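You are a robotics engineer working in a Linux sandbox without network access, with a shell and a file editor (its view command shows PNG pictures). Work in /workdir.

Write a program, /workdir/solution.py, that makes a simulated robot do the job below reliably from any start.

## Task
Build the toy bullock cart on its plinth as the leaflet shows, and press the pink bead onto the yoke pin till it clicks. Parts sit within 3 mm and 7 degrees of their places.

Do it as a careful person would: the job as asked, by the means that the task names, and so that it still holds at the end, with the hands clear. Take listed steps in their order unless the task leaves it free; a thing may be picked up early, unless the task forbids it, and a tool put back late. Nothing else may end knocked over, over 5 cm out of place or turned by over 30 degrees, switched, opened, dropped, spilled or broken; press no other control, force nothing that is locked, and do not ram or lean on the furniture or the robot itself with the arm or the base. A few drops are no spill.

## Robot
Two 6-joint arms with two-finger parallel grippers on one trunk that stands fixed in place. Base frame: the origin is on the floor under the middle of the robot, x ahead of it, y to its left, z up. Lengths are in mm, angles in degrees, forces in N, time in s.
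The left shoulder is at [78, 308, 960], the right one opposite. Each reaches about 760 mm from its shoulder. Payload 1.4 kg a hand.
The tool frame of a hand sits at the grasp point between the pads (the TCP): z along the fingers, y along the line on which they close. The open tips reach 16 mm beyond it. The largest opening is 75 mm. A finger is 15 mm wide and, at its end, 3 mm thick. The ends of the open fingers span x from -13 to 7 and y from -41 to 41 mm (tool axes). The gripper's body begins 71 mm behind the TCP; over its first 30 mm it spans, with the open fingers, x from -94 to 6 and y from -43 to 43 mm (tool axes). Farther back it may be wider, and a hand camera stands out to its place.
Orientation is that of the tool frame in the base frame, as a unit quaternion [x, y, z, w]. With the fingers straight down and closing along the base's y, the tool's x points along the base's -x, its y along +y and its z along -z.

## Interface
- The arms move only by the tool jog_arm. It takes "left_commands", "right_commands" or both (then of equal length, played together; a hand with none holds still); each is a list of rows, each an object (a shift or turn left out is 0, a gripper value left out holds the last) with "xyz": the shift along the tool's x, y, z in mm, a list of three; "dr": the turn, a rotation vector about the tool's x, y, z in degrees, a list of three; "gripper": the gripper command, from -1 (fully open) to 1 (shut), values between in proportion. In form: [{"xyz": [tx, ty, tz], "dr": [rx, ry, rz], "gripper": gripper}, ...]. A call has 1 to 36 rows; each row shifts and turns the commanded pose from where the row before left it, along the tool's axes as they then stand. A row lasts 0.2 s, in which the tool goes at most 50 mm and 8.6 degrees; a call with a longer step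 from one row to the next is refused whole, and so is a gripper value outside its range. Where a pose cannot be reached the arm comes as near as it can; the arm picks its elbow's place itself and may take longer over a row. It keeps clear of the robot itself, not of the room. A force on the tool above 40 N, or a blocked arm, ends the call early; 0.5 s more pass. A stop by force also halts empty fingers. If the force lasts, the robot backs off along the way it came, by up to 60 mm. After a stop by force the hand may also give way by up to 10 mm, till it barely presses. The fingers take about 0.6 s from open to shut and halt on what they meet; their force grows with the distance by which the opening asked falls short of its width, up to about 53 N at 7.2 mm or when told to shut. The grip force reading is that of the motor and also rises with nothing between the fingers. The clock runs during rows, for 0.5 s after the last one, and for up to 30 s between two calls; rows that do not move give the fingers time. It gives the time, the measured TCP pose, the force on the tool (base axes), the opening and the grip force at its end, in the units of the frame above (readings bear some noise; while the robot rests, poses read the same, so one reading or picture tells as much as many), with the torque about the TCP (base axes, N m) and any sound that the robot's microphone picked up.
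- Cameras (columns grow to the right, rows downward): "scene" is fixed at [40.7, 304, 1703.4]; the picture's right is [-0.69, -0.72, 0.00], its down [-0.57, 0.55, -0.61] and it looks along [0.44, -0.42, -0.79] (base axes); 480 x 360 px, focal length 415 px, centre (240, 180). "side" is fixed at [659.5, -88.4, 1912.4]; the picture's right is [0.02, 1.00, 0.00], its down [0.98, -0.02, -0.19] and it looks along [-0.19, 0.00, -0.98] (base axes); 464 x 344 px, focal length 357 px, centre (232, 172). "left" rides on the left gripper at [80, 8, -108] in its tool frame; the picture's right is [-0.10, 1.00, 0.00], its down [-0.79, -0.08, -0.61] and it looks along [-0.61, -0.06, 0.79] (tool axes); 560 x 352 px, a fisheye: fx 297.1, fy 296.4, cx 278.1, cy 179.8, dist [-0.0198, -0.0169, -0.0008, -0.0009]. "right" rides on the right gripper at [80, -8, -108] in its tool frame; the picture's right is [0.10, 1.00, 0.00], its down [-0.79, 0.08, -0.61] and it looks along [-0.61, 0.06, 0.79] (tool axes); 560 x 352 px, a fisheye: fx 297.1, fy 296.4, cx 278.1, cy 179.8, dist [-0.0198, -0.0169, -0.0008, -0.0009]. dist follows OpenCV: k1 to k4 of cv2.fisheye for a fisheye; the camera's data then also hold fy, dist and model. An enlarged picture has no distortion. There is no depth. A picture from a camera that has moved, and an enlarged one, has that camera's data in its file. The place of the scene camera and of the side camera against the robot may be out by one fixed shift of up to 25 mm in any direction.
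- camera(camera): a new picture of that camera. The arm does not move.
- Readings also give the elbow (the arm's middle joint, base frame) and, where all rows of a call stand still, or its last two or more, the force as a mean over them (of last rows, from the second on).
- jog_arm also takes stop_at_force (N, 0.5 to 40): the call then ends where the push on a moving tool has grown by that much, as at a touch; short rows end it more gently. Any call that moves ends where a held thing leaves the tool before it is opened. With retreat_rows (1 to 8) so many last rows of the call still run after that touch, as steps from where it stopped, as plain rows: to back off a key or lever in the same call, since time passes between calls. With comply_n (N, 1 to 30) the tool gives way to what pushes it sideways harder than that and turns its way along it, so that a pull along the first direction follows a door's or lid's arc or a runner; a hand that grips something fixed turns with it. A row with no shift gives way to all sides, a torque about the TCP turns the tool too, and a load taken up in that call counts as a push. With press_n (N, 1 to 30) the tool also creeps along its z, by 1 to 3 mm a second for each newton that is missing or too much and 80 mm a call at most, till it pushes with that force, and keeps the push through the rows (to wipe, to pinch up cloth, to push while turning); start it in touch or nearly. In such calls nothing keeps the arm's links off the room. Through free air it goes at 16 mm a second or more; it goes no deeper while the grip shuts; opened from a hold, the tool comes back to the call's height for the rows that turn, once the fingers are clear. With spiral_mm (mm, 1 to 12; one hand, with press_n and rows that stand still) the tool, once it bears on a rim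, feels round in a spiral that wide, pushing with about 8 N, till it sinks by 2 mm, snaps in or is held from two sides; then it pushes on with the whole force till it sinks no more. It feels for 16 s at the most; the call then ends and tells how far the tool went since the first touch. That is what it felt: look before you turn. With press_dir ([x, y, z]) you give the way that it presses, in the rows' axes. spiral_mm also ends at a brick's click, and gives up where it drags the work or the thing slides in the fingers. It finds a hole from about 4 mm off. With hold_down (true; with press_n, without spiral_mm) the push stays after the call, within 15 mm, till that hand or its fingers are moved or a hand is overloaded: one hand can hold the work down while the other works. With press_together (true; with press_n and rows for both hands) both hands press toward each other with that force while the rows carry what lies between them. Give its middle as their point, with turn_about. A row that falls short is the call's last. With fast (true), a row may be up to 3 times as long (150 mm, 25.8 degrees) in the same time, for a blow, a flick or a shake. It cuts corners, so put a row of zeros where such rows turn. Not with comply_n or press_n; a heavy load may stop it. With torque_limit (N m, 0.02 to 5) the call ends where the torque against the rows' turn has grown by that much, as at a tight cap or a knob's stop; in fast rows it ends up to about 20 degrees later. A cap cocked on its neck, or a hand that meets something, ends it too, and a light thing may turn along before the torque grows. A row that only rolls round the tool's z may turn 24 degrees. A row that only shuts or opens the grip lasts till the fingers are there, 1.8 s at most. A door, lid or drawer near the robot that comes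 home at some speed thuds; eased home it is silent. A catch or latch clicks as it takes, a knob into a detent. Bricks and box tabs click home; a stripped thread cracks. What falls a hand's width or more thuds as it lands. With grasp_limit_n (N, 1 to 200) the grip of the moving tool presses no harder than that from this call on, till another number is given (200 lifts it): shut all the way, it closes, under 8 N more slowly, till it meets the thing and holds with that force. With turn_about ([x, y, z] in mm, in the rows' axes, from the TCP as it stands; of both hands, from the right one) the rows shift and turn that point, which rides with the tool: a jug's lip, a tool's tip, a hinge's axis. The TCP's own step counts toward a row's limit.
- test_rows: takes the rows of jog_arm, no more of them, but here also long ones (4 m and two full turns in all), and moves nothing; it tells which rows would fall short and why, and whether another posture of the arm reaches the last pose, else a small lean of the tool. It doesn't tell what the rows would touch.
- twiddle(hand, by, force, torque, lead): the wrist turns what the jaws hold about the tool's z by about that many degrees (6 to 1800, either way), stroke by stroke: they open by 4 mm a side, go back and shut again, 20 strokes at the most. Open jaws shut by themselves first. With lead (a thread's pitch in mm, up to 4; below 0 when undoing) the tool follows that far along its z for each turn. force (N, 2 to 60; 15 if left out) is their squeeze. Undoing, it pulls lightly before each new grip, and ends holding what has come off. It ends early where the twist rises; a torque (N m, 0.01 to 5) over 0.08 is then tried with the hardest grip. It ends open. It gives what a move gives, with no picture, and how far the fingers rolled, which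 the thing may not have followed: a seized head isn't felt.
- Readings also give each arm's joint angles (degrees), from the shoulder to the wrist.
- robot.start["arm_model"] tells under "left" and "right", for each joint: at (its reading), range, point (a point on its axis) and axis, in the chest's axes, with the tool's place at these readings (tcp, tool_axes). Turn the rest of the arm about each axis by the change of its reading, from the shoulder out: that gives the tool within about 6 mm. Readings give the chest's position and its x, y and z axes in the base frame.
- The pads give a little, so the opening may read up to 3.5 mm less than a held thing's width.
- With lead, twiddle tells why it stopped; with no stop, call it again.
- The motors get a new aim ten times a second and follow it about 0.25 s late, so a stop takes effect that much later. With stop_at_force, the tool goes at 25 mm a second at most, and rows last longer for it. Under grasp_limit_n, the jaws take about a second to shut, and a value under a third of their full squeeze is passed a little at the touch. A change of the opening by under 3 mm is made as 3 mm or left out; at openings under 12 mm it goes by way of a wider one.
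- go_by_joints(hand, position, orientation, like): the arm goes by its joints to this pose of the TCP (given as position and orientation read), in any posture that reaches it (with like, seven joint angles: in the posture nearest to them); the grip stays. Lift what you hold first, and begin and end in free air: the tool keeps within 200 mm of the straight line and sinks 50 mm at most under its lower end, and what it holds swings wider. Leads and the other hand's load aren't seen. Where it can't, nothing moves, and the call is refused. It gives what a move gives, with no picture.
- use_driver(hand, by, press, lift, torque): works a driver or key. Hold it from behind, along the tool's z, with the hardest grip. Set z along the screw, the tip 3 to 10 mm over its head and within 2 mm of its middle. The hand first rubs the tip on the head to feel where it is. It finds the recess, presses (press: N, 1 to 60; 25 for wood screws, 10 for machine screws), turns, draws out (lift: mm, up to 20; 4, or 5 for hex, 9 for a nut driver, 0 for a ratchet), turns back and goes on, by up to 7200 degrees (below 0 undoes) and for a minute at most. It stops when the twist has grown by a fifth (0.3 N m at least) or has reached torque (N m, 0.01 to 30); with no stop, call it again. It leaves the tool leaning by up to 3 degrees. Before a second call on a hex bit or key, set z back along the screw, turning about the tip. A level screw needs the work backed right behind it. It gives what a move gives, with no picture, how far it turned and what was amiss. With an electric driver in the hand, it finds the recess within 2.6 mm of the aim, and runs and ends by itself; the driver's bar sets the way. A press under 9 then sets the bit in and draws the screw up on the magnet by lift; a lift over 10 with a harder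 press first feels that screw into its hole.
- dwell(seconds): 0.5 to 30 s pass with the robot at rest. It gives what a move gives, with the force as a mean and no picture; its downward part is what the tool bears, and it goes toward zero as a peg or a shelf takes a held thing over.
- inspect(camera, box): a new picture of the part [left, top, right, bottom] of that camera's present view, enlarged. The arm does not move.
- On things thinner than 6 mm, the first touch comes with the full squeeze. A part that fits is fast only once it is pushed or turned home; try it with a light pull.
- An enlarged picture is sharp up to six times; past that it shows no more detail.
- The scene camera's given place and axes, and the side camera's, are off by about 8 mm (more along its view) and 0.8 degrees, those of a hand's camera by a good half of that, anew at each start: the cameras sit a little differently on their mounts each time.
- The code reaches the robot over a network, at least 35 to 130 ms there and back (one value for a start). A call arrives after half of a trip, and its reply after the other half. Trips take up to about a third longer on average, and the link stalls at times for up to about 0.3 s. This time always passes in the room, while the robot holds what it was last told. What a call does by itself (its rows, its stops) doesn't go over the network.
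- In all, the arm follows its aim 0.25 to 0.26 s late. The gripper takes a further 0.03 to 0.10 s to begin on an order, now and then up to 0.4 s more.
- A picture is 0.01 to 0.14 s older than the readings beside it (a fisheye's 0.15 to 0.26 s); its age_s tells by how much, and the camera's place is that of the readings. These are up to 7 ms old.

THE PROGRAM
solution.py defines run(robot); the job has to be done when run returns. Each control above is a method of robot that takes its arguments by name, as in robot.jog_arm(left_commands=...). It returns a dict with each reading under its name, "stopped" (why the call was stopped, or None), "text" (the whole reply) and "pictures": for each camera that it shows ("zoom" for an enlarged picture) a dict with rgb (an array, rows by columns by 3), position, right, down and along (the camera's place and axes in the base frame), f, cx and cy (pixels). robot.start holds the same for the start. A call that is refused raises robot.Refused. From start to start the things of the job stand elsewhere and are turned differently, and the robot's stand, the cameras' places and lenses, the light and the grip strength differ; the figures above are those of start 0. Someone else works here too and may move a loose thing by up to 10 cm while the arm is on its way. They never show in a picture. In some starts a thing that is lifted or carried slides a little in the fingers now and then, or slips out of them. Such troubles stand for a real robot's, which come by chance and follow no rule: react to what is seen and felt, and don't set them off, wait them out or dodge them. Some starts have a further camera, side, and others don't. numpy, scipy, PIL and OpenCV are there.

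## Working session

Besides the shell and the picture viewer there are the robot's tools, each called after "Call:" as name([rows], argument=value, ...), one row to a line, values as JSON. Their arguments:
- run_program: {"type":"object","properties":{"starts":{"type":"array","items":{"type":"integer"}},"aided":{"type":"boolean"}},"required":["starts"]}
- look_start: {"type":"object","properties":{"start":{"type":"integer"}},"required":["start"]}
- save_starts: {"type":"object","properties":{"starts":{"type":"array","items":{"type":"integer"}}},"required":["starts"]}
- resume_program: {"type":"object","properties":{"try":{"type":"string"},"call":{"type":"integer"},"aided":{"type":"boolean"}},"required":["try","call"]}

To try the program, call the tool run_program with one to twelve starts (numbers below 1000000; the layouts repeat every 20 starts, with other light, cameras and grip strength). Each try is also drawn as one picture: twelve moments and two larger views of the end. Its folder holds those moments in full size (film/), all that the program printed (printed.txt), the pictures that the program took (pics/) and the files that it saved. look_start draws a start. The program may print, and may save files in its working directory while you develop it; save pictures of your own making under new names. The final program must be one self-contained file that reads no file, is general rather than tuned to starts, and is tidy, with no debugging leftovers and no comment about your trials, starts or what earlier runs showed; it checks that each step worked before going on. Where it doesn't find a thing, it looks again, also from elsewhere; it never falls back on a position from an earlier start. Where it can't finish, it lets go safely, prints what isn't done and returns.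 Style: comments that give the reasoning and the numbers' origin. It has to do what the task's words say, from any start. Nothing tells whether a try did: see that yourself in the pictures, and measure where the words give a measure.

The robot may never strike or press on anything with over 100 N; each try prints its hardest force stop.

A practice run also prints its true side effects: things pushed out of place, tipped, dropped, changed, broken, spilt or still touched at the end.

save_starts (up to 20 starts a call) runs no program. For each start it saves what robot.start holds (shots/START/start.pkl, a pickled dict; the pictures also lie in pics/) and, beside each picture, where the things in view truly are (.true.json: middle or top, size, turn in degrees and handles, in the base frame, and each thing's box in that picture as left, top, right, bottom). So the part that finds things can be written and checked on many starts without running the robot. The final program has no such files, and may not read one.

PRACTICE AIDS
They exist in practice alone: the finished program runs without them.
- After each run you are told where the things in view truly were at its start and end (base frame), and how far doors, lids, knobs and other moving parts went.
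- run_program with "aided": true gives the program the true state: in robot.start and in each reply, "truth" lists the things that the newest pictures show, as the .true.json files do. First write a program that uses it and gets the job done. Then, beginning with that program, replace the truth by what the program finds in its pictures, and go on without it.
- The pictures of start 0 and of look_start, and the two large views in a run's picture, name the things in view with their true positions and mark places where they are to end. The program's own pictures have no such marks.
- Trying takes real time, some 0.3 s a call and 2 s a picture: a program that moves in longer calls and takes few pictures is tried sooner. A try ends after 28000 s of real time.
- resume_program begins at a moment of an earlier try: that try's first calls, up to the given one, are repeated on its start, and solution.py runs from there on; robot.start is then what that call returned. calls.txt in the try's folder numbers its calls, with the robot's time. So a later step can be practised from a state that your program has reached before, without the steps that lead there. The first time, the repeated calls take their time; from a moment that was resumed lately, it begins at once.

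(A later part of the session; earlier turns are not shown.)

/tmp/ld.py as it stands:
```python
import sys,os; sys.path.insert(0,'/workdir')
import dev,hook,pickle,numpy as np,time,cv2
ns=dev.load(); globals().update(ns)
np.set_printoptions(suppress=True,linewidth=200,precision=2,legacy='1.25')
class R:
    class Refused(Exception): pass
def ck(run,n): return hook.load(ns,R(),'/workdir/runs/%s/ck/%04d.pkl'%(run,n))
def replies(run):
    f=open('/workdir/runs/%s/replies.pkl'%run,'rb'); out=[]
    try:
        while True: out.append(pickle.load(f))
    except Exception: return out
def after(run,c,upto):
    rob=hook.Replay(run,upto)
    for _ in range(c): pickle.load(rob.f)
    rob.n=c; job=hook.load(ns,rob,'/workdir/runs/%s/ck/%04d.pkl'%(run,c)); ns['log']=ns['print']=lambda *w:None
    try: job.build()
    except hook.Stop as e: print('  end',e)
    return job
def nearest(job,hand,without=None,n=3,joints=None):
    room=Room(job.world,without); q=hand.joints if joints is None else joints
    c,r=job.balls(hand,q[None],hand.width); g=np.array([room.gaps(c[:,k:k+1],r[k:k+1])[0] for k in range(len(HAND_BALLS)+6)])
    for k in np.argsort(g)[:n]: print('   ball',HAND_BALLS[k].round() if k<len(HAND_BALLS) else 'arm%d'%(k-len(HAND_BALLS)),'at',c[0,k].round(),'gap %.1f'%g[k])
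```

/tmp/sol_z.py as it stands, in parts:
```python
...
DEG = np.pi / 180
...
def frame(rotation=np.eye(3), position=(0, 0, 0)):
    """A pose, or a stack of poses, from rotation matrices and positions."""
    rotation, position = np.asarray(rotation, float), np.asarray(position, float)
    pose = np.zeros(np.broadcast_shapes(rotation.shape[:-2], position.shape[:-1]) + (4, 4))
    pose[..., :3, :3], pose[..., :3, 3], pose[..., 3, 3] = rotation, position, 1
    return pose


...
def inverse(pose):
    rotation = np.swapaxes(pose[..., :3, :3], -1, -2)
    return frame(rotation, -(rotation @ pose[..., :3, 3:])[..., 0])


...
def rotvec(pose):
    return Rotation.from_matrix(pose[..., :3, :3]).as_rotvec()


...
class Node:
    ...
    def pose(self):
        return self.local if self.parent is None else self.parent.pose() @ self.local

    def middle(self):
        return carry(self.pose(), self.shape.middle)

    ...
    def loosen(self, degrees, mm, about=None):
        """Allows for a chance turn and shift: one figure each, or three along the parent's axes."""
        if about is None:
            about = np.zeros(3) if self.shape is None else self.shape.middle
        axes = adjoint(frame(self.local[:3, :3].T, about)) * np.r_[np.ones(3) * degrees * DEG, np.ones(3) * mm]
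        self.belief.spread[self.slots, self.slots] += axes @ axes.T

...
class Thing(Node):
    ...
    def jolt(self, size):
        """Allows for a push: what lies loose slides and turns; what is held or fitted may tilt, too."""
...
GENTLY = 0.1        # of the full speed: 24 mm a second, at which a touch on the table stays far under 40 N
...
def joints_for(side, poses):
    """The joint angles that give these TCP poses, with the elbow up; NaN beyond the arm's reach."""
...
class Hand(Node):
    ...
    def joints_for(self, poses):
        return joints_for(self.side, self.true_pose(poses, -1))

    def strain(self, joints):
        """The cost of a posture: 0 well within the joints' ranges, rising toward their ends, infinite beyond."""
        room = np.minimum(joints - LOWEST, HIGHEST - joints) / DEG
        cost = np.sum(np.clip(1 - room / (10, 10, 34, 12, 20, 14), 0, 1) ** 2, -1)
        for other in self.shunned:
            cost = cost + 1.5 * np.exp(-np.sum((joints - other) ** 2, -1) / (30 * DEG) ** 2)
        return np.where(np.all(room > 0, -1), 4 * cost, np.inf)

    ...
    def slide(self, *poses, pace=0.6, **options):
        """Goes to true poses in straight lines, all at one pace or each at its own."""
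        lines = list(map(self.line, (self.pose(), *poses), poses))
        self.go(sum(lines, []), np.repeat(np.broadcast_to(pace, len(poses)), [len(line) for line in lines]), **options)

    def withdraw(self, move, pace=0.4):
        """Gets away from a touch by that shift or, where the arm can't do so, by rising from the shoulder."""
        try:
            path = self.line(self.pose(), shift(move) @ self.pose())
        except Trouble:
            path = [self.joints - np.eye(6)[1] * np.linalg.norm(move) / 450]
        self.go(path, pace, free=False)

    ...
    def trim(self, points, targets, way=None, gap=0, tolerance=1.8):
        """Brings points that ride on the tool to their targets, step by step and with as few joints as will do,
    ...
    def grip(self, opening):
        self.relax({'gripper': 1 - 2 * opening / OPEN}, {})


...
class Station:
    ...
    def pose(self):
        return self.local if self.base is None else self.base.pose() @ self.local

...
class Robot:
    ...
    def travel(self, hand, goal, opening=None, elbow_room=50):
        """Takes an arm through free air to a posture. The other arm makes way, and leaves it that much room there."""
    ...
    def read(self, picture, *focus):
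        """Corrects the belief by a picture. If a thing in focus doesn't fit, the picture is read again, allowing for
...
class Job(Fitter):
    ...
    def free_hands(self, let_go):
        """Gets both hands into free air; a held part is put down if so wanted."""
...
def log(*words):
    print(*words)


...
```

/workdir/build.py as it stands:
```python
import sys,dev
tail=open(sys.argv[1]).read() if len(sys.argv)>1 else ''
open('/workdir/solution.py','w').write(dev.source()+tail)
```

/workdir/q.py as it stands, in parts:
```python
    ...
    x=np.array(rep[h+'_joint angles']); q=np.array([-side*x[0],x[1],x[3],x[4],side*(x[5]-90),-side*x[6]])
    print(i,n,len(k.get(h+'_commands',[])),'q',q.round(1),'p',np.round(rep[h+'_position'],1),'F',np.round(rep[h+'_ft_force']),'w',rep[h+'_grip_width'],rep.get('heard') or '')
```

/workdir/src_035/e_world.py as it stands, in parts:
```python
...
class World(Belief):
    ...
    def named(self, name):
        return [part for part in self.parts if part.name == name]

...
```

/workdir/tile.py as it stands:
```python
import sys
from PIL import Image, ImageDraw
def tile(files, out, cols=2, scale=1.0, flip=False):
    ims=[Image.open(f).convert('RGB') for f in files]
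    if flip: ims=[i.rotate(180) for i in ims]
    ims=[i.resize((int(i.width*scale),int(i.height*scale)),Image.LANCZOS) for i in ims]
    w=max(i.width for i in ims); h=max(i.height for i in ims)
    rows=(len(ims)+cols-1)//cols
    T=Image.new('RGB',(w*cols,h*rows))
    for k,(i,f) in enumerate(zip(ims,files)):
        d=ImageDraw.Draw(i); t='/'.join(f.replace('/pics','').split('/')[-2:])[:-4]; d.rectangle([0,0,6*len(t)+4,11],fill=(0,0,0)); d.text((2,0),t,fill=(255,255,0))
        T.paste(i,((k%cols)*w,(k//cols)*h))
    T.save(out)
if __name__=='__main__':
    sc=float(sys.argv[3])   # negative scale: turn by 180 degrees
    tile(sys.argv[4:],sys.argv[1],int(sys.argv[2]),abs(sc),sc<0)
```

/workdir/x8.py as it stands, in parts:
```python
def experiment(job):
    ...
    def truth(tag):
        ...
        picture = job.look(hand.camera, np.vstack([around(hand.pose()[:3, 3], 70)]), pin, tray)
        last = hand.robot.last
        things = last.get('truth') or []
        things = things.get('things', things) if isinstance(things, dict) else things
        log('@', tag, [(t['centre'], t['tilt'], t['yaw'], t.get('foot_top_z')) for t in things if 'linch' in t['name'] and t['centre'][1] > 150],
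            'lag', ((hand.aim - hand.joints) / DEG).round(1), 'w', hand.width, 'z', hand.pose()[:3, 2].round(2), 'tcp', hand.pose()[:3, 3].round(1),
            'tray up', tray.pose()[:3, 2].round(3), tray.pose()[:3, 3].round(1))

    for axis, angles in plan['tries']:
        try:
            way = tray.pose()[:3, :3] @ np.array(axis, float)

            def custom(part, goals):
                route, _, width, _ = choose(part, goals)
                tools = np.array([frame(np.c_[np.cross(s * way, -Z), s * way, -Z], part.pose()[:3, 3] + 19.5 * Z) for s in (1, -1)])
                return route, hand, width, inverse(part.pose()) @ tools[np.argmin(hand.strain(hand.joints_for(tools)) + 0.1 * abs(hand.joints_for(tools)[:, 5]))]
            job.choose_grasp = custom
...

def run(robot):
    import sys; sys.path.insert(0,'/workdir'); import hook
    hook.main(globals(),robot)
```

View /workdir/v/t.png

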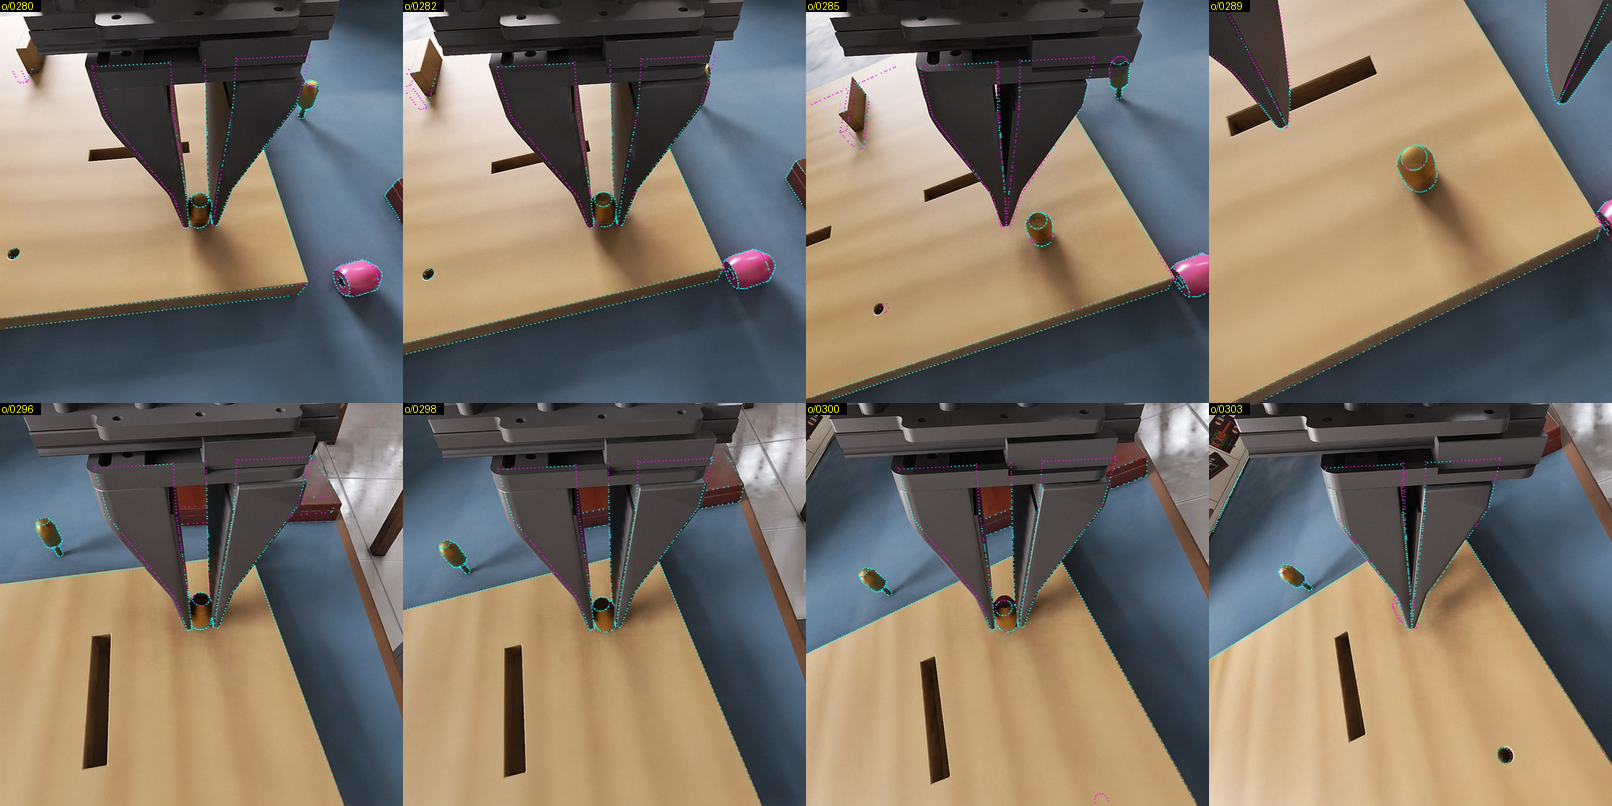

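```bash
cd /workdir && python - <<'E'
exec(open('/tmp/ld.py').read())
import glob
for run in ('035_start81','034_start61'):
  cs=sorted(int(f[-8:-4]) for f in glob.glob('/workdir/runs/%s/ck/*.pkl'%run))
  for c in cs:
    job=ck(run,c); w=job.world; t=w.left_tray.pose()
    ps=[p for p in w.named('linchpin') if p.parent is None and p.middle()[1]>140]
    if ps and (c<520 and c>200 or c==cs[-1]): print(run,c,t[:3,3].round(1),(rotvec(t)/DEG).round(1),[((inverse(t)@p.pose())[:3,3].round(1),(inverse(t)@p.pose())[:3,2].round(2)) for p in ps])
E
cat src/e_world.py | sed -n 1,100p
```

```text
035_start81 223 [546.2 293.8 756. ] [0.3 0.  3.6] [(array([-97.7, -91. ,   1. ]), array([-0.05,  0.03,  1.  ]))]
035_start81 270 [546.5 293.7 755.9] [ 0.2 -0.   3.6] [(array([-98.5, -91.5,   2.7]), array([-0.07,  0.01,  1.  ]))]
035_start81 286 [533.7 294.9 755.9] [ 0.2 -0.   5.1] [(array([-92.2, -90.2,  11.4]), array([-0.02, -0.05,  1.  ]))]
035_start81 304 [525.7 295.7 755.9] [ 0.2 -0.   5.1] [(array([-98. , -85.3,  11.5]), array([ 0.  , -0.01,  1.  ]))]
035_start81 320 [517.1 299.4 755.9] [ 0.2 -0.   6.6] [(array([-100.3,  -92.9,   12.6]), array([-0., -0.,  1.]))]
035_start81 365 [516.2 300.3 755.9] [ 0.2 -0.   6.8] [(array([-99.7, -92.6,  13.6]), array([-0., -0.,  1.]))]
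035_start81 367 [516.2 300.3 755.9] [ 0.2 -0.   6.9] [(array([-99.6, -92.7,  13.5]), array([-0., -0.,  1.]))]
035_start81 383 [515.5 299.7 755.9] [ 0.2 -0.   7. ] [(array([-101.4,  -86.7,   11.2]), array([ 0.01, -0.02,  1.  ]))]
035_start81 399 [510.4 300.8 755.9] [ 0.2 -0.   6. ] [(array([-102.5,  -88.3,   11.4]), array([ 0.02, -0.01,  1.  ]))]
035_start81 411 [505.5 297.1 755.9] [ 0.2 -0.   5.4] [(array([-100.9,  -90.4,    0.1]), array([-0.  , -0.01,  1.  ]))]
035_start81 427 [505.  297.7 756. ] [ 0.2 -0.   5.5] [(array([-103.7, -119. ,   10.5]), array([-0.01, -0.02,  1.  ]))]
035_start81 437 [494.9 294.7 756. ] [ 0.2 -0.   4.1] [(array([-96.4, -88.4,  11.4]), array([-0.01,  0.03,  1.  ]))]
035_start81 482 [495.3 293.6 755.9] [ 0.3 -0.1  3.8] [(array([-96.6, -88.5,  11.8]), array([-0.  ,  0.03,  1.  ]))]
035_start81 897 [494.3 293.8 755.8] [ 0.2 -0.2  3.9] [(array([-96.8, -88.5,  12.2]), array([0.  , 0.03, 1.  ]))]
034_start61 217 [536.7 287.3 755.8] [0.2 0.1 3.7] [(array([-94. , -85.6,   5.6]), array([-0.63, -0.6 ,  0.49]))]
034_start61 271 [536.8 287.3 755.8] [0.2 0.  3.7] [(array([-93.9, -85.5,   5.7]), array([-0.63, -0.6 ,  0.49]))]
034_start61 292 [527.2 287.9 755.8] [0.2 0.  3.6] [(array([-83.1, -83.5,   6.8]), array([-0.71, -0.7 , -0.07]))]
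034_start61 306 [527.2 287.7 755.8] [0.1 0.1 3.6] [(array([-96.8, -84.9,  18.5]), array([-0.01,  0.14, -0.99]))]
034_start61 331 [530.1 279.  755.8] [0.1 0.1 4.3] [(array([-112.2, -102.6,   11.7]), array([-0.01, -0.  ,  1.  ]))]
034_start61 392 [517.7 281.9 755.8] [0.1 0.  3.5] [(array([ -98.3, -108.3,   11.7]), array([-0.01, -0.  ,  1.  ]))]
034_start61 408 [517.6 281.7 755.8] [0.1 0.  3.5] [(array([-96.3, -86. ,  11.2]), array([-0.02, -0.04,  1.  ]))]
034_start61 427 [512.4 284.6 755.9] [0.1 0.  4.3] [(array([-99.1, -90.8,  11. ]), array([ 0.01, -0.08,  1.  ]))]
034_start61 456 [504.1 288.3 755.9] [0.1 0.  6.7] [(array([-93.4, -89.7,   5.8]), array([0.01, 0.01, 1.  ]))]
034_start61 472 [501.8 287.2 755.9] [0.  0.1 6.9] [(array([-89.6, -80.2,  10.3]), array([ 0.  , -0.08,  1.  ]))]
034_start61 499 [497.7 286.8 755.9] [0.  0.1 8.3] [(array([-94.8, -91.4,  10.9]), array([0.01, 0.01, 1.  ]))]
034_start61 513 [494.4 287.1 756.1] [-0.1  0.1  9.1] [(array([-90.4, -81.2,   5. ]), array([ 0.  , -0.04,  1.  ]))]
034_start61 1416 [491.7 282.4 755.7] [0.2 0.2 9.7] [(array([-88.2, -75.6,   5.6]), array([-0.  , -0.04,  1.  ]))]


# ---------------------------------------------------------------- the things of the job

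class Kind:
    """A shape with the ways in which it comes to rest, each as its own direction that then points up (it may be put
    down in the first few, the steady ones), its number of equal positions about z, and where it can be pinched.
    The makeshift pinches are good only for bringing it to a better place. A wheel fits in any position,
    but is alike to the fingers only from spoke to spoke."""

    ROUND = 24

    def __init__(self, shape, rests, steady=1, folds=1, pinches=(), yaws=np.arange(0, 360, 15), flips=(0,), makeshifts=(),
                 spokes=ROUND):
        self.shape, self.pinches, self.makeshifts, self.grasps, self.round = shape, pinches, makeshifts, {}, folds == self.ROUND
        self.copies = np.vstack([turn(Z, np.arange(folds) * 2 * np.pi / folds) @ turn(X, flip * DEG) for flip in flips])
        self.alike = np.arange(len(self.copies)) % (self.ROUND // spokes) == 0
        rests = [inverse(along(up)) if abs(unit(up)[2]) < 1 else turn(X, np.arccos(up[2])) for up in rests]
        turns = [turn(Z, DEG * yaws[:1 if self.round and abs(rest[2, 2]) > 0.999 else None]) @ rest for rest in rests]
        self.turns, self.steady_turns = np.vstack(turns), np.vstack([some[::2] for some in turns[:steady]])


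def lying(degrees):
    """The upward direction of a turned part that lies with its top end raised by that angle."""
    return np.cos(degrees * DEG), 0, np.sin(degrees * DEG)


def pinches_round(axis, point, across, cost=0.0):
    """Pinches (point, line of closing, cost) all round a turned stretch."""
    return [(point, turn(axis, angle * DEG)[:3, :3] @ across, cost) for angle in range(0, 180, 15)]


BY_EDGES = 5     # the cost of such a pinch


def bar_pinches(places, height):
    """A bar is best held by two faces; if the arm can't reach so, two opposite edges will do."""
    return [((x, 0, height / 2), (0, np.cos(angle * DEG), np.sin(angle * DEG)), cost + BY_EDGES * (angle % 90 > 0)) for x, cost in places
            for angle in (0, 90, 12, -12, 22, -22, 32, -32)]


def make_kinds():
    askew, bar, endless, neck = np.arange(-18, 19, 6), [Z, Y, -Y], Kind.ROUND, unit((24.7, 0, 5.1))

    def turned(shape, rests, steady, *heights):
        """A part that lies close by a tray's side can only be taken aslant or, if it is short, by its ends."""
        aslant = [((0, 0, heights[0][0]), (0, np.cos(angle * DEG), side * np.sin(angle * DEG)), BY_EDGES)
                  for side in (1, -1) for angle in (22, 45, 68)]
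        by_ends = [(shape.middle * Z, way, BY_EDGES) for way in (Z, -Z) if shape.reach < 20]
        return Kind(shape, rests, steady, endless, [((0, 0, z), Y, cost) for z, cost in heights], makeshifts=aslant + by_ends)

    # Of a bullock that lies far off, the arm may reach only the upper edge of the base, and that only aslant.
    by_base = [((-2, 5.5 * side, 3.3), (0, side * np.sin(angle * DEG), np.cos(angle * DEG)), BY_EDGES + angle / 5)
               for side in (1, -1) for angle in (25, 38, 48, 56)]
    return {
        'leaflet': Kind(leaflet_shape(), [Z], yaws=askew),
        'left tray': Kind(left_tray_shape(), [Z], yaws=askew),
        'right tray': Kind(right_tray_shape(), [Z], yaws=askew),
        'plinth': Kind(plinth_shape(), [Z], 1, 1, pinches_round(Z, (BED_X + PEG_X, 0, 61), Y), np.arange(0, 360, 10)),
        'bullock': Kind(bullock_shape(), [Z, Y, -Y, (-0.79, 0, 0.62)], 3, 1,
                        [pinch for x in (-24, -12, -3, 8) for pinch in pinches_round(X, (x, 0, BACK), Y, -min(x + 12, 0) / 8)]
                        + pinches_round(neck, (37, 0, 52.9), Y, 4)[::2] + [((x, y, 3.3), Z, 4) for x in (-2, 30) for y in (-6, 6)]
                        + [((x, y, 17), X if y else Y, 4) for x in (19.9, -24) for y in (-7, 0, 7)], makeshifts=by_base),
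        'bed': Kind(bed_shape(), [(-0.09, 0, 1), Z, -Z], 1, 1, [((x, 0, DECK / 2), Y, 0) for x in (-20, 20)]
                    + [pinch for y in (-46, 46) for pinch in pinches_round(Y, (0, y, AXLE_Z), X, 3)]),
        # A wheel is held by the faces of its rim; one that lies flat, by a spoke.
        'wheel': Kind(wheel_shape(), [lying(80), lying(-80), X], 2, endless,
                      [(carry(turn(Z, angle * DEG), 37 * X), Z, 0) for angle in (0, 15, 30)]
                      + [(radius * X, Y, 4) for radius in (19, 22, 25)], flips=(0, 180), spokes=8),
        'linchpin': turned(linchpin_shape(), [lying(0), Z, -Z, lying(22)], 1, (9, 0)),
        'driver': turned(driver_shape(), [lying(0), Z, -Z], 1, (57.5, 0.3), (31, 0), (9, 0.5)),
        'churn': turned(churn_shape(), [lying(-8), Z, -Z, lying(28)], 1, (42.5, 0), (14.5, 0.3)),
        'red stake': turned(stake_shape('red'), [lying(0), Z], 1, (34, 0), (22, 0.2)),
        'yellow stake': turned(stake_shape('yellow'), [lying(0), Z], 1, (34, 0), (22, 0.2)),
        'rail': Kind(rail_shape(), bar, 3, 2, bar_pinches([(0, 0), (10, 0.3), (30, 1)], 8)),
        # Near the yoke's ends the fingers would wedge between a bullock's hump and horns.
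        'yoke': Kind(yoke_shape(), bar, 3, 2, bar_pinches([(0, 0), (7, 0), (14, 0)], 6.7), makeshifts=bar_pinches([(42, 1)], 6.7)),
        'bead': turned(bead_shape(), [lying(0), Z, lying(78), -Z], 3, (9.5, 0)),
    }


class Thing(Node):
    def __init__(self, world, name):
        self.kind = world.kinds[name]
        super().__init__(world, name, self.kind.shape)
        self.homes = []         # (tray, pose on it): where such a part is kept
        self.seats = []         # (base, pose on it): where it belongs
        self.checked = True     # false while its pose is only a guess from afar
        self.support = 0.0      # the share of its edges that showed when it was last found
        self.merit = 0.0        # how well colours and edges matched then: about 1 for a plain match, under 0.4 for a chance one
        self.large = self.shape.reach > 140         # plinth, trays and leaflet, which can only stand flat on the table
        self.good = world.GOOD - 0.08 * (name in ('bullock', 'plinth', 'bed'))      # many of their edges are faint
        self.grips = []         # (hand, grasp): how it has been taken so far
        self.must_click = name == 'bead'        # till the click has been heard

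    def jolt(self, size):
        """Allows for a push: what lies loose slides and turns; what is held or fitted may tilt, too."""
        if self.parent is None:
            level = 0.03 if self.large else 0.4
            self.loosen(size * np.array([level, level, 1]) * 150 / (60 + self.shape.reach), size * np.array([2.5, 2.5, level]))
```

```bash
cd /workdir && python - <<'E'
s=open('x8.py').read()
a=s.index("    for axis, angles in plan['tries']:"); b=s.index("def run(robot)")
s=s[:a]+'''    for phi, middle, height, closes in plan['squeezes']:
        try:
            def tool(gap=0):
                t = tray.pose()
                spot = (inverse(t) @ pin.pose())[:3, 3]
                y, z = np.array([np.cos(phi * DEG), 0, np.sin(phi * DEG)]), np.array([np.sin(phi * DEG), 0, -np.cos(phi * DEG)])
                tools = np.array([t @ frame(np.c_[np.cross(s * y, z), s * y, z], np.array([middle, spot[1], height]) - (16 + gap) * z) for s in (1, -1)])
                return tools[np.argmin(hand.strain(hand.joints_for(tools)) + 0.1 * abs(hand.joints_for(tools)[:, 5]))]
            log('q', (hand.joints_for(tool()) / DEG).round())
            job.travel(hand, hand.joints_for(tool(45)), 66)
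            pin.jolt(1); tray.jolt(1)
            truth('above')
            hand.slide(tool(18), pace=0.3)
            truth('near')
            hand.slide(tool(2), pace=GENTLY, free=False)
            for _ in range(2):
                truth('down')
                hand.trim(np.zeros((1, 3)), tool()[None, :3, 3], tolerance=1.2)
            for opening in closes:
                hand.grip(opening)
                pin.loosen(8, 2); tray.jolt(1)
                truth('closed to %d, force %.0f' % (opening, hand.robot.last.get('left_finger_force', 0)))
            hand.grip(66)
            hand.withdraw(-45 * hand.pose()[:3, 2])
            truth('released')
        except Trouble as trouble:
            log('TROUBLE', trouble)
            truth('trouble')
            job.free_hands(False)


'''+s[b:]
open('x9.py','w').write(s)
E
echo '{"squeezes":[[18,-115,-1,[46,40,33,26,26]]]}' > plan8.json; python build.py x9.py
```

```text
(no output)
```

Call:
resume_program(try="035_start81", call=270, aided=true)

```text
start 81: the program ran to its end; ended at 526 s after 24 calls; force stops 0; side effects: none; picture: runs/038_start81/film.png
truly, at the start (base frame, mm): cart plinth middle [547.0, -51.0, 777.0], turned -168.0 degrees; brass linchpin middle [442.0, 191.0, 761.0], turned -16.0 degrees; cart side rail middle [550.0, -269.0, 768.0], turned -85.0 degrees; cart wheel middle [492.0, 226.0, 785.0], turned -86.0 degrees; cart wheel middle [484.0, 351.0, 785.0], turned -86.0 degrees; brass linchpin middle [537.0, 113.0, 755.0], turned -44.0 degrees; cart side rail middle [595.0, -265.0, 768.0], turned -85.0 degrees; red cart stake middle [446.0, -286.0, 777.0], turned 95.0 degrees; wooden bullock middle [702.0, -401.0, 798.0], turned -39.0 degrees;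 yellow cart stake middle [442.0, -236.0, 777.0], turned 95.0 degrees; red cart stake middle [450.0, -336.0, 777.0], turned 95.0 degrees; red cart stake middle [491.0, -232.0, 777.0], turned 95.0 degrees; cart bed middle [603.0, 296.0, 782.0], turned -86.0 degrees; yellow cart stake middle [500.0, -331.0, 777.0], turned 95.0 degrees; red cart stake middle [496.0, -282.0, 777.0], turned 95.0 degrees; toy milk churn middle [349.0, -358.0, 752.0], turned 55.0 degrees
truly, at the end (base frame, mm): cart plinth middle [415.0, -64.0, 777.0], turned -85.0 degrees; brass linchpin middle [443.0, 190.0, 762.0], turned -66.0 degrees; cart side rail middle [550.0, -269.0, 768.0], turned -85.0 degrees; cart wheel middle [449.0, 11.0, 799.0], turned 95.0 degrees; cart wheel middle [367.0, 3.0, 799.0], turned 96.0 degrees; brass linchpin middle [537.0, 113.0, 755.0], turned -44.0 degrees; cart side rail middle [595.0, -265.0, 768.0], turned -85.0 degrees; red cart stake middle [446.0, -286.0, 777.0], turned 95.0 degrees; wooden bullock middle [460.0, -140.0, 792.0], turned -84.0 degrees; yellow cart stake middle [442.0, -236.0, 777.0], turned 95.0 degrees; red cart stake middle [450.0, -336.0, 777.0], turned 95.0 degrees; red cart stake middle [491.0, -232.0, 777.0], turned 95.0 degrees; cart bed middle [413.0, -49.0, 812.0], turned -85.0 degrees; yellow cart stake middle [500.0, -331.0, 777.0], turned 95.0 degrees; red cart stake middle [496.0, -282.0, 777.0], turned 95.0 degrees; toy milk churn middle [349.0, -358.0, 752.0], turned 55.0 degrees
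DONE fitted 5 calls 294 t 526
```

```bash
cd /workdir; grep -v "trim\| led " runs/038_start81/log.txt | cut -c1-260; python tile.py v/t.png 4 0.48 $(ls runs/038_start81/o/*.jpg | tail -8)
```

```text
[270 499/0] resumed /workdir/runs/035_start81/ck/0270.json [array([-27.4,  24.9, 100.2,  26. , -29.9,  52.8]), array([ 13.8,  39.5,  64.9,  62.3,  38.1, -29.1])]
[270 499/0] [array([-27.4,  24.9, 100.2,  26.3, -29.9,  52.8]), array([ 13.8,  39.5,  64.9,  62.2,  38.1, -29.1])]
[270 499/0] q [-28.  31. 120.  11.  12.  62.]
[272 502/4]     look left j0 tray 0.85 linch 0.77
[272 502/4] @ above [([443.0, 192.0, 760.0], 5, -14.0, [744.0, 776.0])] lag [-0.5  1.2  0.4  0.   1.1  0.3] w 66.0 z [ 0.32  0.   -0.95] tcp [421.8 195.2 812.7] tray up [-0.    -0.004  1.   ] [545.9 293.4 755.9]
[274 504/8]     look left j0 tray 0.85 linch 0.74
[274 504/8] @ near [([443.0, 192.0, 760.0], 5, -14.0, [744.0, 776.0])] lag [-0.1  1.3 -0.7 -0.7  1.   0.7] w 66.0 z [ 0.32  0.01 -0.95] tcp [430.  192.5 788.4] tray up [-0.    -0.004  1.   ] [546.  293.3 755.9]
[276 506/12]     look left j0 tray 0.84 linch 0.76
[276 506/12] @ down [([443.0, 192.0, 760.0], 5, -14.0, [744.0, 776.0])] lag [ 0.4  1.4 -0.1 -0.5  0.8  0.6] w 66.0 z [ 0.33  0.01 -0.95] tcp [434.9 192.8 774.1] tray up [-0.    -0.004  1.   ] [546.2 293.1 755.9]
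[281 511/19]     look left j0 tray 0.83 linch 0.76
[281 511/19] @ down [([443.0, 192.0, 760.0], 5, -14.0, [744.0, 776.0])] lag [0.1 0.  0.  0.4 0.  0. ] w 66.0 z [ 0.33  0.03 -0.94] tcp [432.9 196.9 769.5] tray up [-0.    -0.004  1.   ] [546.2 293.1 755.9]
[283 513/23]     look left j0 tray 0.84 linch 0.73
[283 513/23] @ closed to 46, force 5 [([445.0, 192.0, 761.0], 13, -13.0, [744.0, 777.0])] lag [ 0.1  0.1  0.1 -0.4  0.   0. ] w 47.1 z [ 0.32  0.03 -0.95] tcp [431.7 196.2 769.2] tray up [-0.    -0.004  1.   ] [548.6 293.6 755.9]
[285 515/28]     look left j0 tray 0.83 linch 0.72
[285 515/28] @ closed to 40, force 24 [([444.0, 190.0, 761.0], 22, -16.0, [744.0, 778.0])] lag [-0.1  0.   0.1 -0.5 -0.4  0.5] w 43.7 z [ 0.32  0.04 -0.95] tcp [431.1 198.7 769.9] tray up [ 0.    -0.004  1.   ] [549.3 292.2 755.9]
[287 519/35]     look left j0 tray 0.87 linch 0.72
[287 519/35] @ closed to 33, force 0 [([446.0, 190.0, 762.0], 36, -20.0, [745.0, 779.0])] lag [ 0.5  1.2  0.4 -0.3  0.1 -0.2] w 33.5 z [ 0.34  0.02 -0.94] tcp [435.3 191.4 778.6] tray up [ 0.    -0.004  1.   ] [551.1 293.5 755.9]
[289 521/38]     look left j0 tray 0.86 linch 0.68
[289 521/38] @ closed to 26, force 0 [([446.0, 191.0, 762.0], 45, -9.0, [746.0, 778.0])] lag [ 0.1  0.1  0.2  0.5 -0.4 -0.2] w 26.4 z [ 0.35  0.03 -0.94] tcp [438.6 191.2 780.2] tray up [ 0.    -0.004  1.   ] [550.8 293.6 755.9]
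[291 522/41]     look left j0 tray 0.86 linch 0.70
[291 522/41] @ closed to 26, force 0 [([443.0, 190.0, 762.0], 90, -66.0, [753.0, 770.0])] lag [0. 0. 0. 0. 0. 0.] w 26.4 z [ 0.35  0.03 -0.94] tcp [438.  191.1 780.6] tray up [ 0.    -0.004  1.   ] [550.2 293.5 755.9]
[294 526/48]     look left j0 tray 0.85 linch 0.78
[294 526/48] @ released [([443.0, 190.0, 762.0], 90, -66.0, [754.0, 771.0])] lag [-0.7 -0.7  0.8  0.8  1.1 -0.8] w 66.7 z [ 0.38  0.04 -0.92] tcp [428.4 191.8 831.7] tray up [ 0.    -0.004  1.   ] [549.7 293.5 755.9]
[294 526/48] DONE
```

View /workdir/v/t.png

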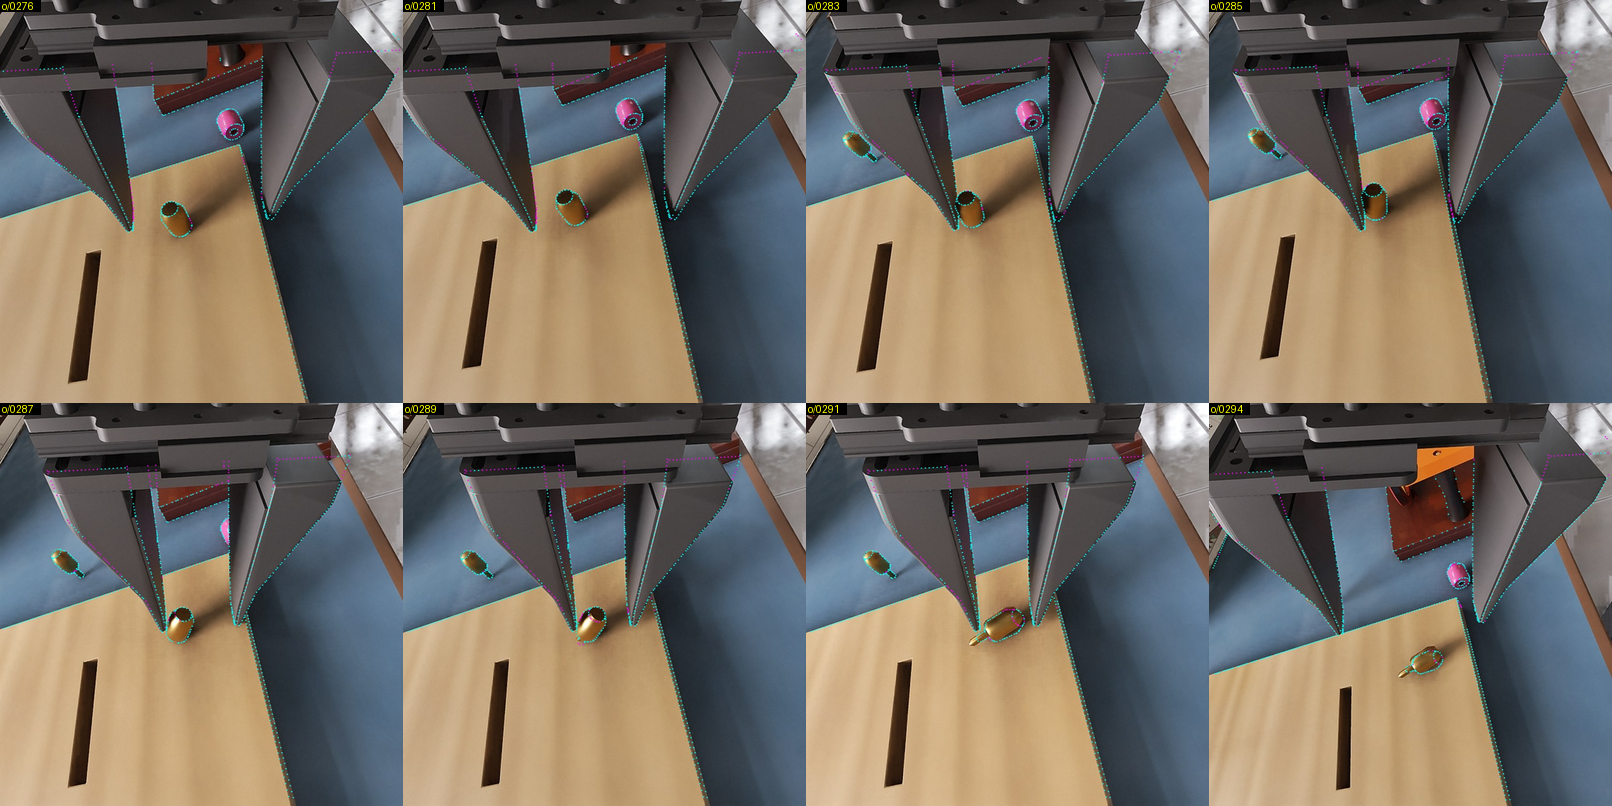

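```bash
cd /workdir && cat > /tmp/s4.py <<'E'
exec(open('/tmp/ld.py').read())
import re,glob
for run in sys.argv[1:]:
    L=open(f'/workdir/runs/{run}/log.txt').read().splitlines(); R=replies(run); out=[]
    for l in L:
        m=re.match(r'\[(\d+) \S+ pick (.*) (left|right) cost',l)
        if m: name,h=m[2],m[3]
        m=re.match(r'\[(\d+) \S+ +width',l)
        if m and name.split()[-1] in ('linchpin','stake','driver','churn','bead'):
            n=int(m[1]); a,b=R[n][2],R[n+1][2]
            if R[n+1][0]!='jog_arm': continue
            dz=b[h+'_position'][2]-a[h+'_position'][2]
            if dz>8: out.append('%s %.0f/%.0f'%(name.split()[-1][:3],dz,b[h+'_ft_force'][2]))
    print(run,' | '.join(out))
E
python /tmp/s4.py 035_start81 035_start63 034_start61 034_start70 033_start44 033_start48 032_start59 032_start46
```

```text
035_start81 lin 23/-7 | lin 23/-6 | lin 26/-7 | lin 28/-2 | lin 22/-8 | lin 23/-7 | lin 26/-7 | lin 22/-7 | dri 34/-2 | dri 30/-2 | chu 34/-3 | chu 31/-2 | sta 33/-2 | sta 29/-2 | sta 32/-2 | sta 31/-2 | sta 28/-2 | sta 31/-3 | bea 33/-4 | bea 32/-3
035_start63 lin 36/-3 | lin 34/-2 | lin 32/-2 | dri 30/-3 | dri 32/-3 | chu 35/-3 | sta 38/-3 | sta 38/-2 | sta 38/-4 | sta 35/-3 | sta 33/-2 | sta 32/-2 | sta 32/-3 | bea 32/-3
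034_start61 lin 19/-8 | lin 20/-9 | lin 25/-3 | lin 27/-3 | lin 19/-5 | lin 21/-7 | lin 34/1 | lin 35/-2 | dri 33/-3 | dri 29/-3 | chu 34/-3 | chu 29/-4 | sta 33/-3 | sta 29/-2 | sta 35/-3 | sta 36/-2 | sta 30/-3 | sta 32/-4 | bea 32/-3 | bea 31/-3
034_start70 lin 30/-3 | lin 35/-2 | lin 37/-3 | lin 33/-3 | lin 31/-4 | lin 31/-2 | lin 28/-3 | dri 34/-3 | dri 34/-3 | chu 37/-2 | sta 36/-3 | sta 35/-3 | sta 34/-2 | sta 35/-3 | sta 32/-3 | sta 34/-3 | bea 33/-3
033_start44 lin 37/-3 | dri 28/-2 | dri 30/-3 | chu 33/-4 | sta 32/-2 | sta 33/-2 | sta 33/-3 | sta 38/-3 | sta 35/-4 | sta 37/-2 | bea 30/-2
033_start48 lin 37/-3 | lin 36/-3 | dri 33/-3 | dri 30/-2 | chu 36/-3 | sta 36/-3 | sta 34/-2 | sta 36/-3 | sta 35/-2 | sta 32/-4 | sta 32/-3 | bea 26/-2 | bea 32/-2 | bea 32/-2
032_start59 bea 35/-2 | lin 37/-2 | lin 34/-3 | dri 32/-2 | chu 34/-3 | chu 34/-3 | sta 35/-3 | sta 34/-2 | sta 35/-3 | sta 31/-3 | sta 34/-3 | sta 32/-3 | bea 35/-2
032_start46 lin 35/-3 | lin 35/-2 | dri 37/-4 | chu 34/-3 | chu 33/-2 | sta 34/-3 | sta 31/-3 | sta 32/-2 | sta 35/-2 | sta 33/-3 | sta 31/-2 | bea 34/-3 | bea 30/-2
```

```bash
cd /workdir && sed -n 100,270p src/e_world.py
```

```text
            self.loosen(size * np.array([level, level, 1]) * 150 / (60 + self.shape.reach), size * np.array([2.5, 2.5, level]))
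        else:
            self.loosen(2.5 * size, 1.2 * size)


class World(Belief):
    """All things on the table, and how they are found in pictures."""

    def __init__(self):
        super().__init__()
        self.kinds, self.hands = make_kinds(), []
        self.table = Node(self, 'table')
        self.leaflet, self.left_tray, self.right_tray, self.plinth = (
            Thing(self, name) for name in ('leaflet', 'left tray', 'right tray', 'plinth'))

        left, right, across = self.left_tray, self.right_tray, turn(Z, -90 * DEG)
        self.parts = []
        for name, tray, pose in (
                [('bed', left, shift(BED_AT) @ across)]
                + [('wheel', left, shift(place) @ along(X)) for place in WHEELS_AT]
                + [('red stake' if 0 < k < 5 else 'yellow stake', right, shift(place)) for k, place in enumerate(STAKES_AT)]
                + [('rail', right, shift(place) @ across) for place in RAILS_AT] + [('yoke', right, shift(YOKE_AT) @ across)]):
            self.parts.append(Thing(self, name))
            self.parts[-1].homes = [(tray, pose)]
            self.parts[-1].put(tray, pose, 1.5, np.array([1.2, 1.2, 0.4]))
        self.bed, self.racked = self.parts[0], list(self.parts)
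        self.plinth_place, self.plinth_stops = np.eye(4), []        # where it is to stand, and where it may on the way
        for name, tray, holes in (('bullock', None, []), ('bullock', None, []), ('driver', right, RIGHT_HOLES),
                                  ('churn', right, RIGHT_HOLES), ('bead', None, []), ('linchpin', left, LEFT_HOLES),
                                  ('linchpin', left, LEFT_HOLES)):
            self.parts.append(Thing(self, name))
            self.parts[-1].homes = [(tray, shift(*hole, 0)) for hole in holes]

    def named(self, name):
        return [part for part in self.parts if part.name == name]

    def doubt_all(self):
        """A failure may come from a wrong belief, so the next pictures get more weight against all that could mislead."""
        for hand in self.hands:
            self.spread[hand.slots, hand.slots] += np.diag(np.r_[hand.LASTING / 2, hand.WANDERING / 2] ** 2)
        for thing in self.leaflet, self.left_tray, self.right_tray, self.plinth:
            thing.jolt(1.5)

    def hide(self, thing):
        self.scenery = [other for other in self.scenery if not other.rides_on(thing)]

    def lose(self, thing):
        """A thing that isn't where it was believed to be has no place till it is found again."""
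        self.hide(thing)
        thing.hand_over(None)
        thing.checked = False

    def ground(self, points, without=()):
        """The height of what lies under the points: table, tray, plinth or bed."""
        height = np.full(points.shape[:-1], float(TABLE_TOP))
        for slab, half, top in ((self.left_tray, TRAY_HALF, 0), (self.right_tray, TRAY_HALF, 0), (self.plinth, PLINTH_HALF, SLAB),
                                (self.bed, DECK_HALF, DECK)):
            if slab in self.scenery and slab not in without and (slab is not self.bed or slab.parent is not None):
                height[np.all(abs(carry(inverse(slab.pose()), points)[..., :2]) < half, -1)] = slab.pose()[2, 3] + top
        return height

    def settle(self, shape, poses):
        """The poses, raised or lowered till the shape just touches the ground."""
        points = carry(poses, shape.extremes)
        ground = TABLE_TOP if shape.reach > 140 else self.ground(points)
        return shift((ground - points[..., 2]).max(-1)[..., None] * Z) @ poses

    def overhang(self, thing):
        """How far a loose thing's middle lies beyond all that it could rest on. From one side, a turned part looks
        much the same whether it leans toward the camera or away; only a pose that it can keep is likely."""
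        points = carry(thing.pose(), thing.shape.points)
        heights = np.maximum(points[:, 2] - self.ground(points), 0)
        feet = points[heights < heights.min() + 1.5 + 0.15 * thing.shape.reach] - thing.middle()
        return max(0, -(feet[:, :2] @ unit(SPREAD_OUT[::9, :2]).T).max(0).min()) * (thing.parent is None)

    def on_table(self, points, margins):
        """Whether the points lie over the table, at least that far from its near edge and from its sides."""
        low, high = self.table.shape.points.min(0)[:2] + margins, self.table.shape.points.max(0)[:2] - margins
        points = carry(inverse(self.table.pose()), points)[..., :2]
        return np.all((points > low) & (points < high), -1)

    def see_table(self, pictures):
        """Takes the rectangle round all large blue patches before the robot for the table; its near edge sets the direction."""
        points = []
        for picture in pictures:
            hue = opponent(picture.reduced(2).rgb)[..., 1:]
            blue = cv2.morphologyEx(np.uint8(np.all((hue < (-0.05, -0.07)) & (hue > -0.5), -1)), cv2.MORPH_OPEN, np.ones((5, 5)))
            _, labels, sizes, _ = cv2.connectedComponentsWithStats(blue)
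            for label in np.flatnonzero(sizes[1:, 4] > 0.02 * blue.size):
                patch = picture.level_points(2 * np.argwhere(labels == label + 1)[:, ::-1] + 0.5, TABLE_TOP)
                if np.mean(np.all(abs(patch[:, :2] - (600, 0)) < (250, 500), 1)) > 0.1:
                    points.append(patch)
        points = np.vstack(points)
        points = points[(abs(points[:, 0] - 550) < 350) & (abs(points[:, 1]) < 900)]
        poses = shift(0, -50, TABLE_TOP) @ turn(Z, np.arange(-10, 10, 0.5) * DEG)
        points = carry(inverse(poses), points[ConvexHull(points[:, :2]).vertices])
        best = np.argmax(points[..., 0].min(1))
        (near, right, _), left = points[best].min(0), points[best, :, 1].max()
        self.table.shape = Shape([box('table', (near, near + 900), (right, left), (-1, 0))], 50, 100)
        self.place(self.table, None, poses[best], 0, 0)

    def place(self, thing, parent, local, degrees, mm):
        """Enters a thing as found there, with the parts that are racked on it or fitted to it."""
        thing.put(parent, local, degrees, mm)
        self.hide(thing)
        self.scenery += [thing] + [part for part in self.parts if part is not thing and part.rides_on(thing)]

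    def try_out(self, thing, odds, parent, local):
        """Enters a thing at a guessed pose and fits it to the picture. Returns the share of its edges found."""
        picture = odds.picture
        if parent is not None:
            self.place(thing, parent, local, 2, np.array([0.5, 0.5, 0.3]))
        elif thing.large:
            self.place(thing, None, local, np.array([0.1, 0.1, 8]), np.array([40, 40, 0.1]))
        else:
            # Near the edge of a tray it may well lean on that edge.
            uneven = np.ptp(self.ground(thing.shape.reach * SPREAD_OUT + carry(local, thing.shape.middle))) > 0
            self.place(thing, None, local, np.array([14, 14, 20] if uneven else [4, 4, 20]), np.array([25, 25, 5 if uneven else 1.2]))
        group = [other for other in self.scenery if other.rides_on(thing)]
        pixels = thing.shape.reach * picture.focal / picture.project(thing.middle())[1]
        moved = np.zeros(len(self.spread))
        for size in [size for size in (4, 2) if pixels > 25 * size]:
            moved = self.fit(picture.reduced(size), group, self.spread, moved, [(4, 3, 2.5, 2), (2.5, 2, 1.5)], 150)[0]
        _, self.spread, edges = self.fit(picture, group, self.spread, moved, [(3, 2.5, 2), (2, 1.5, 1.2)], 250)
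        return sum(e.support * e.worth.sum() for e in edges) / (sum(e.worth.sum() for e in edges) + 2)

    def find(self, thing, all_odds, allowed, believed=()):
        """Seeks a thing in these pictures, at the allowed points, and enters it if it is there."""
        shape, guesses = thing.shape, []

        def rest(poses):
            """A turned part that stands upright on a tray has its peg in a hole or over the edge."""
            poses = self.settle(shape, poses)
            if thing.kind.round:
                ground = self.ground(poses[..., :3, 3])
                poses[..., 2, 3] = np.where((poses[..., 2, 2] > 0.999) & (ground > TABLE_TOP), ground, poses[..., 2, 3])
            return poses

        for odds in all_odds:
            for seed in odds.seeds(shape, allowed, 2 if thing.large else 5):
                guesses += [(score, odds, None, pose) for score, pose in odds.best_poses(shape, thing.kind.turns, seed, rest, 3)]
            for base, local in [*thing.homes, *thing.seats, *believed]:
                pose = local if base is None else base.pose() @ local
                if (base is None or base in self.scenery) and allowed(carry(pose, shape.middle)):
                    guesses.append((1.2 * odds.score(shape, pose[None], 1)[0], odds, base, local))
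        before, best, area = self.remember(), (0, None), np.median([shape.face(way)[2] for way in (50, 100, 150)])
        for score, odds, parent, local in sorted(guesses, key=lambda guess: -guess[0])[:5 if thing.large else 15]:
            if 0.55 * score / area > best[0]:      # else it could hardly win
                thing.support = support = self.try_out(thing, odds, parent, local)
                thing.merit = merit = odds.score(shape, thing.pose()[None], 0.5)[0] / area * support ** 3
                DEBUG.append((thing.name, score, support, 100 * merit, thing.middle()))
                if support > self.FAIR + 0.05 and merit > 0.12 and self.on_table(thing.middle(), (-5, 20)):
                    # Of two poses that fit alike, the one in a rack or seat is the likelier.
                    merit *= max(0.4, 1 - self.overhang(thing) / 8) if parent is None else 1.3
                    if merit > best[0]:
                        best = merit, self.remember()
                self.restore(before)
        if best[0] > 0:
            self.restore(best[1])
            for odds in all_odds:
                odds.add([other for other in self.scenery if other.rides_on(thing)])
        return best[0] > 0


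DEBUG = []
```

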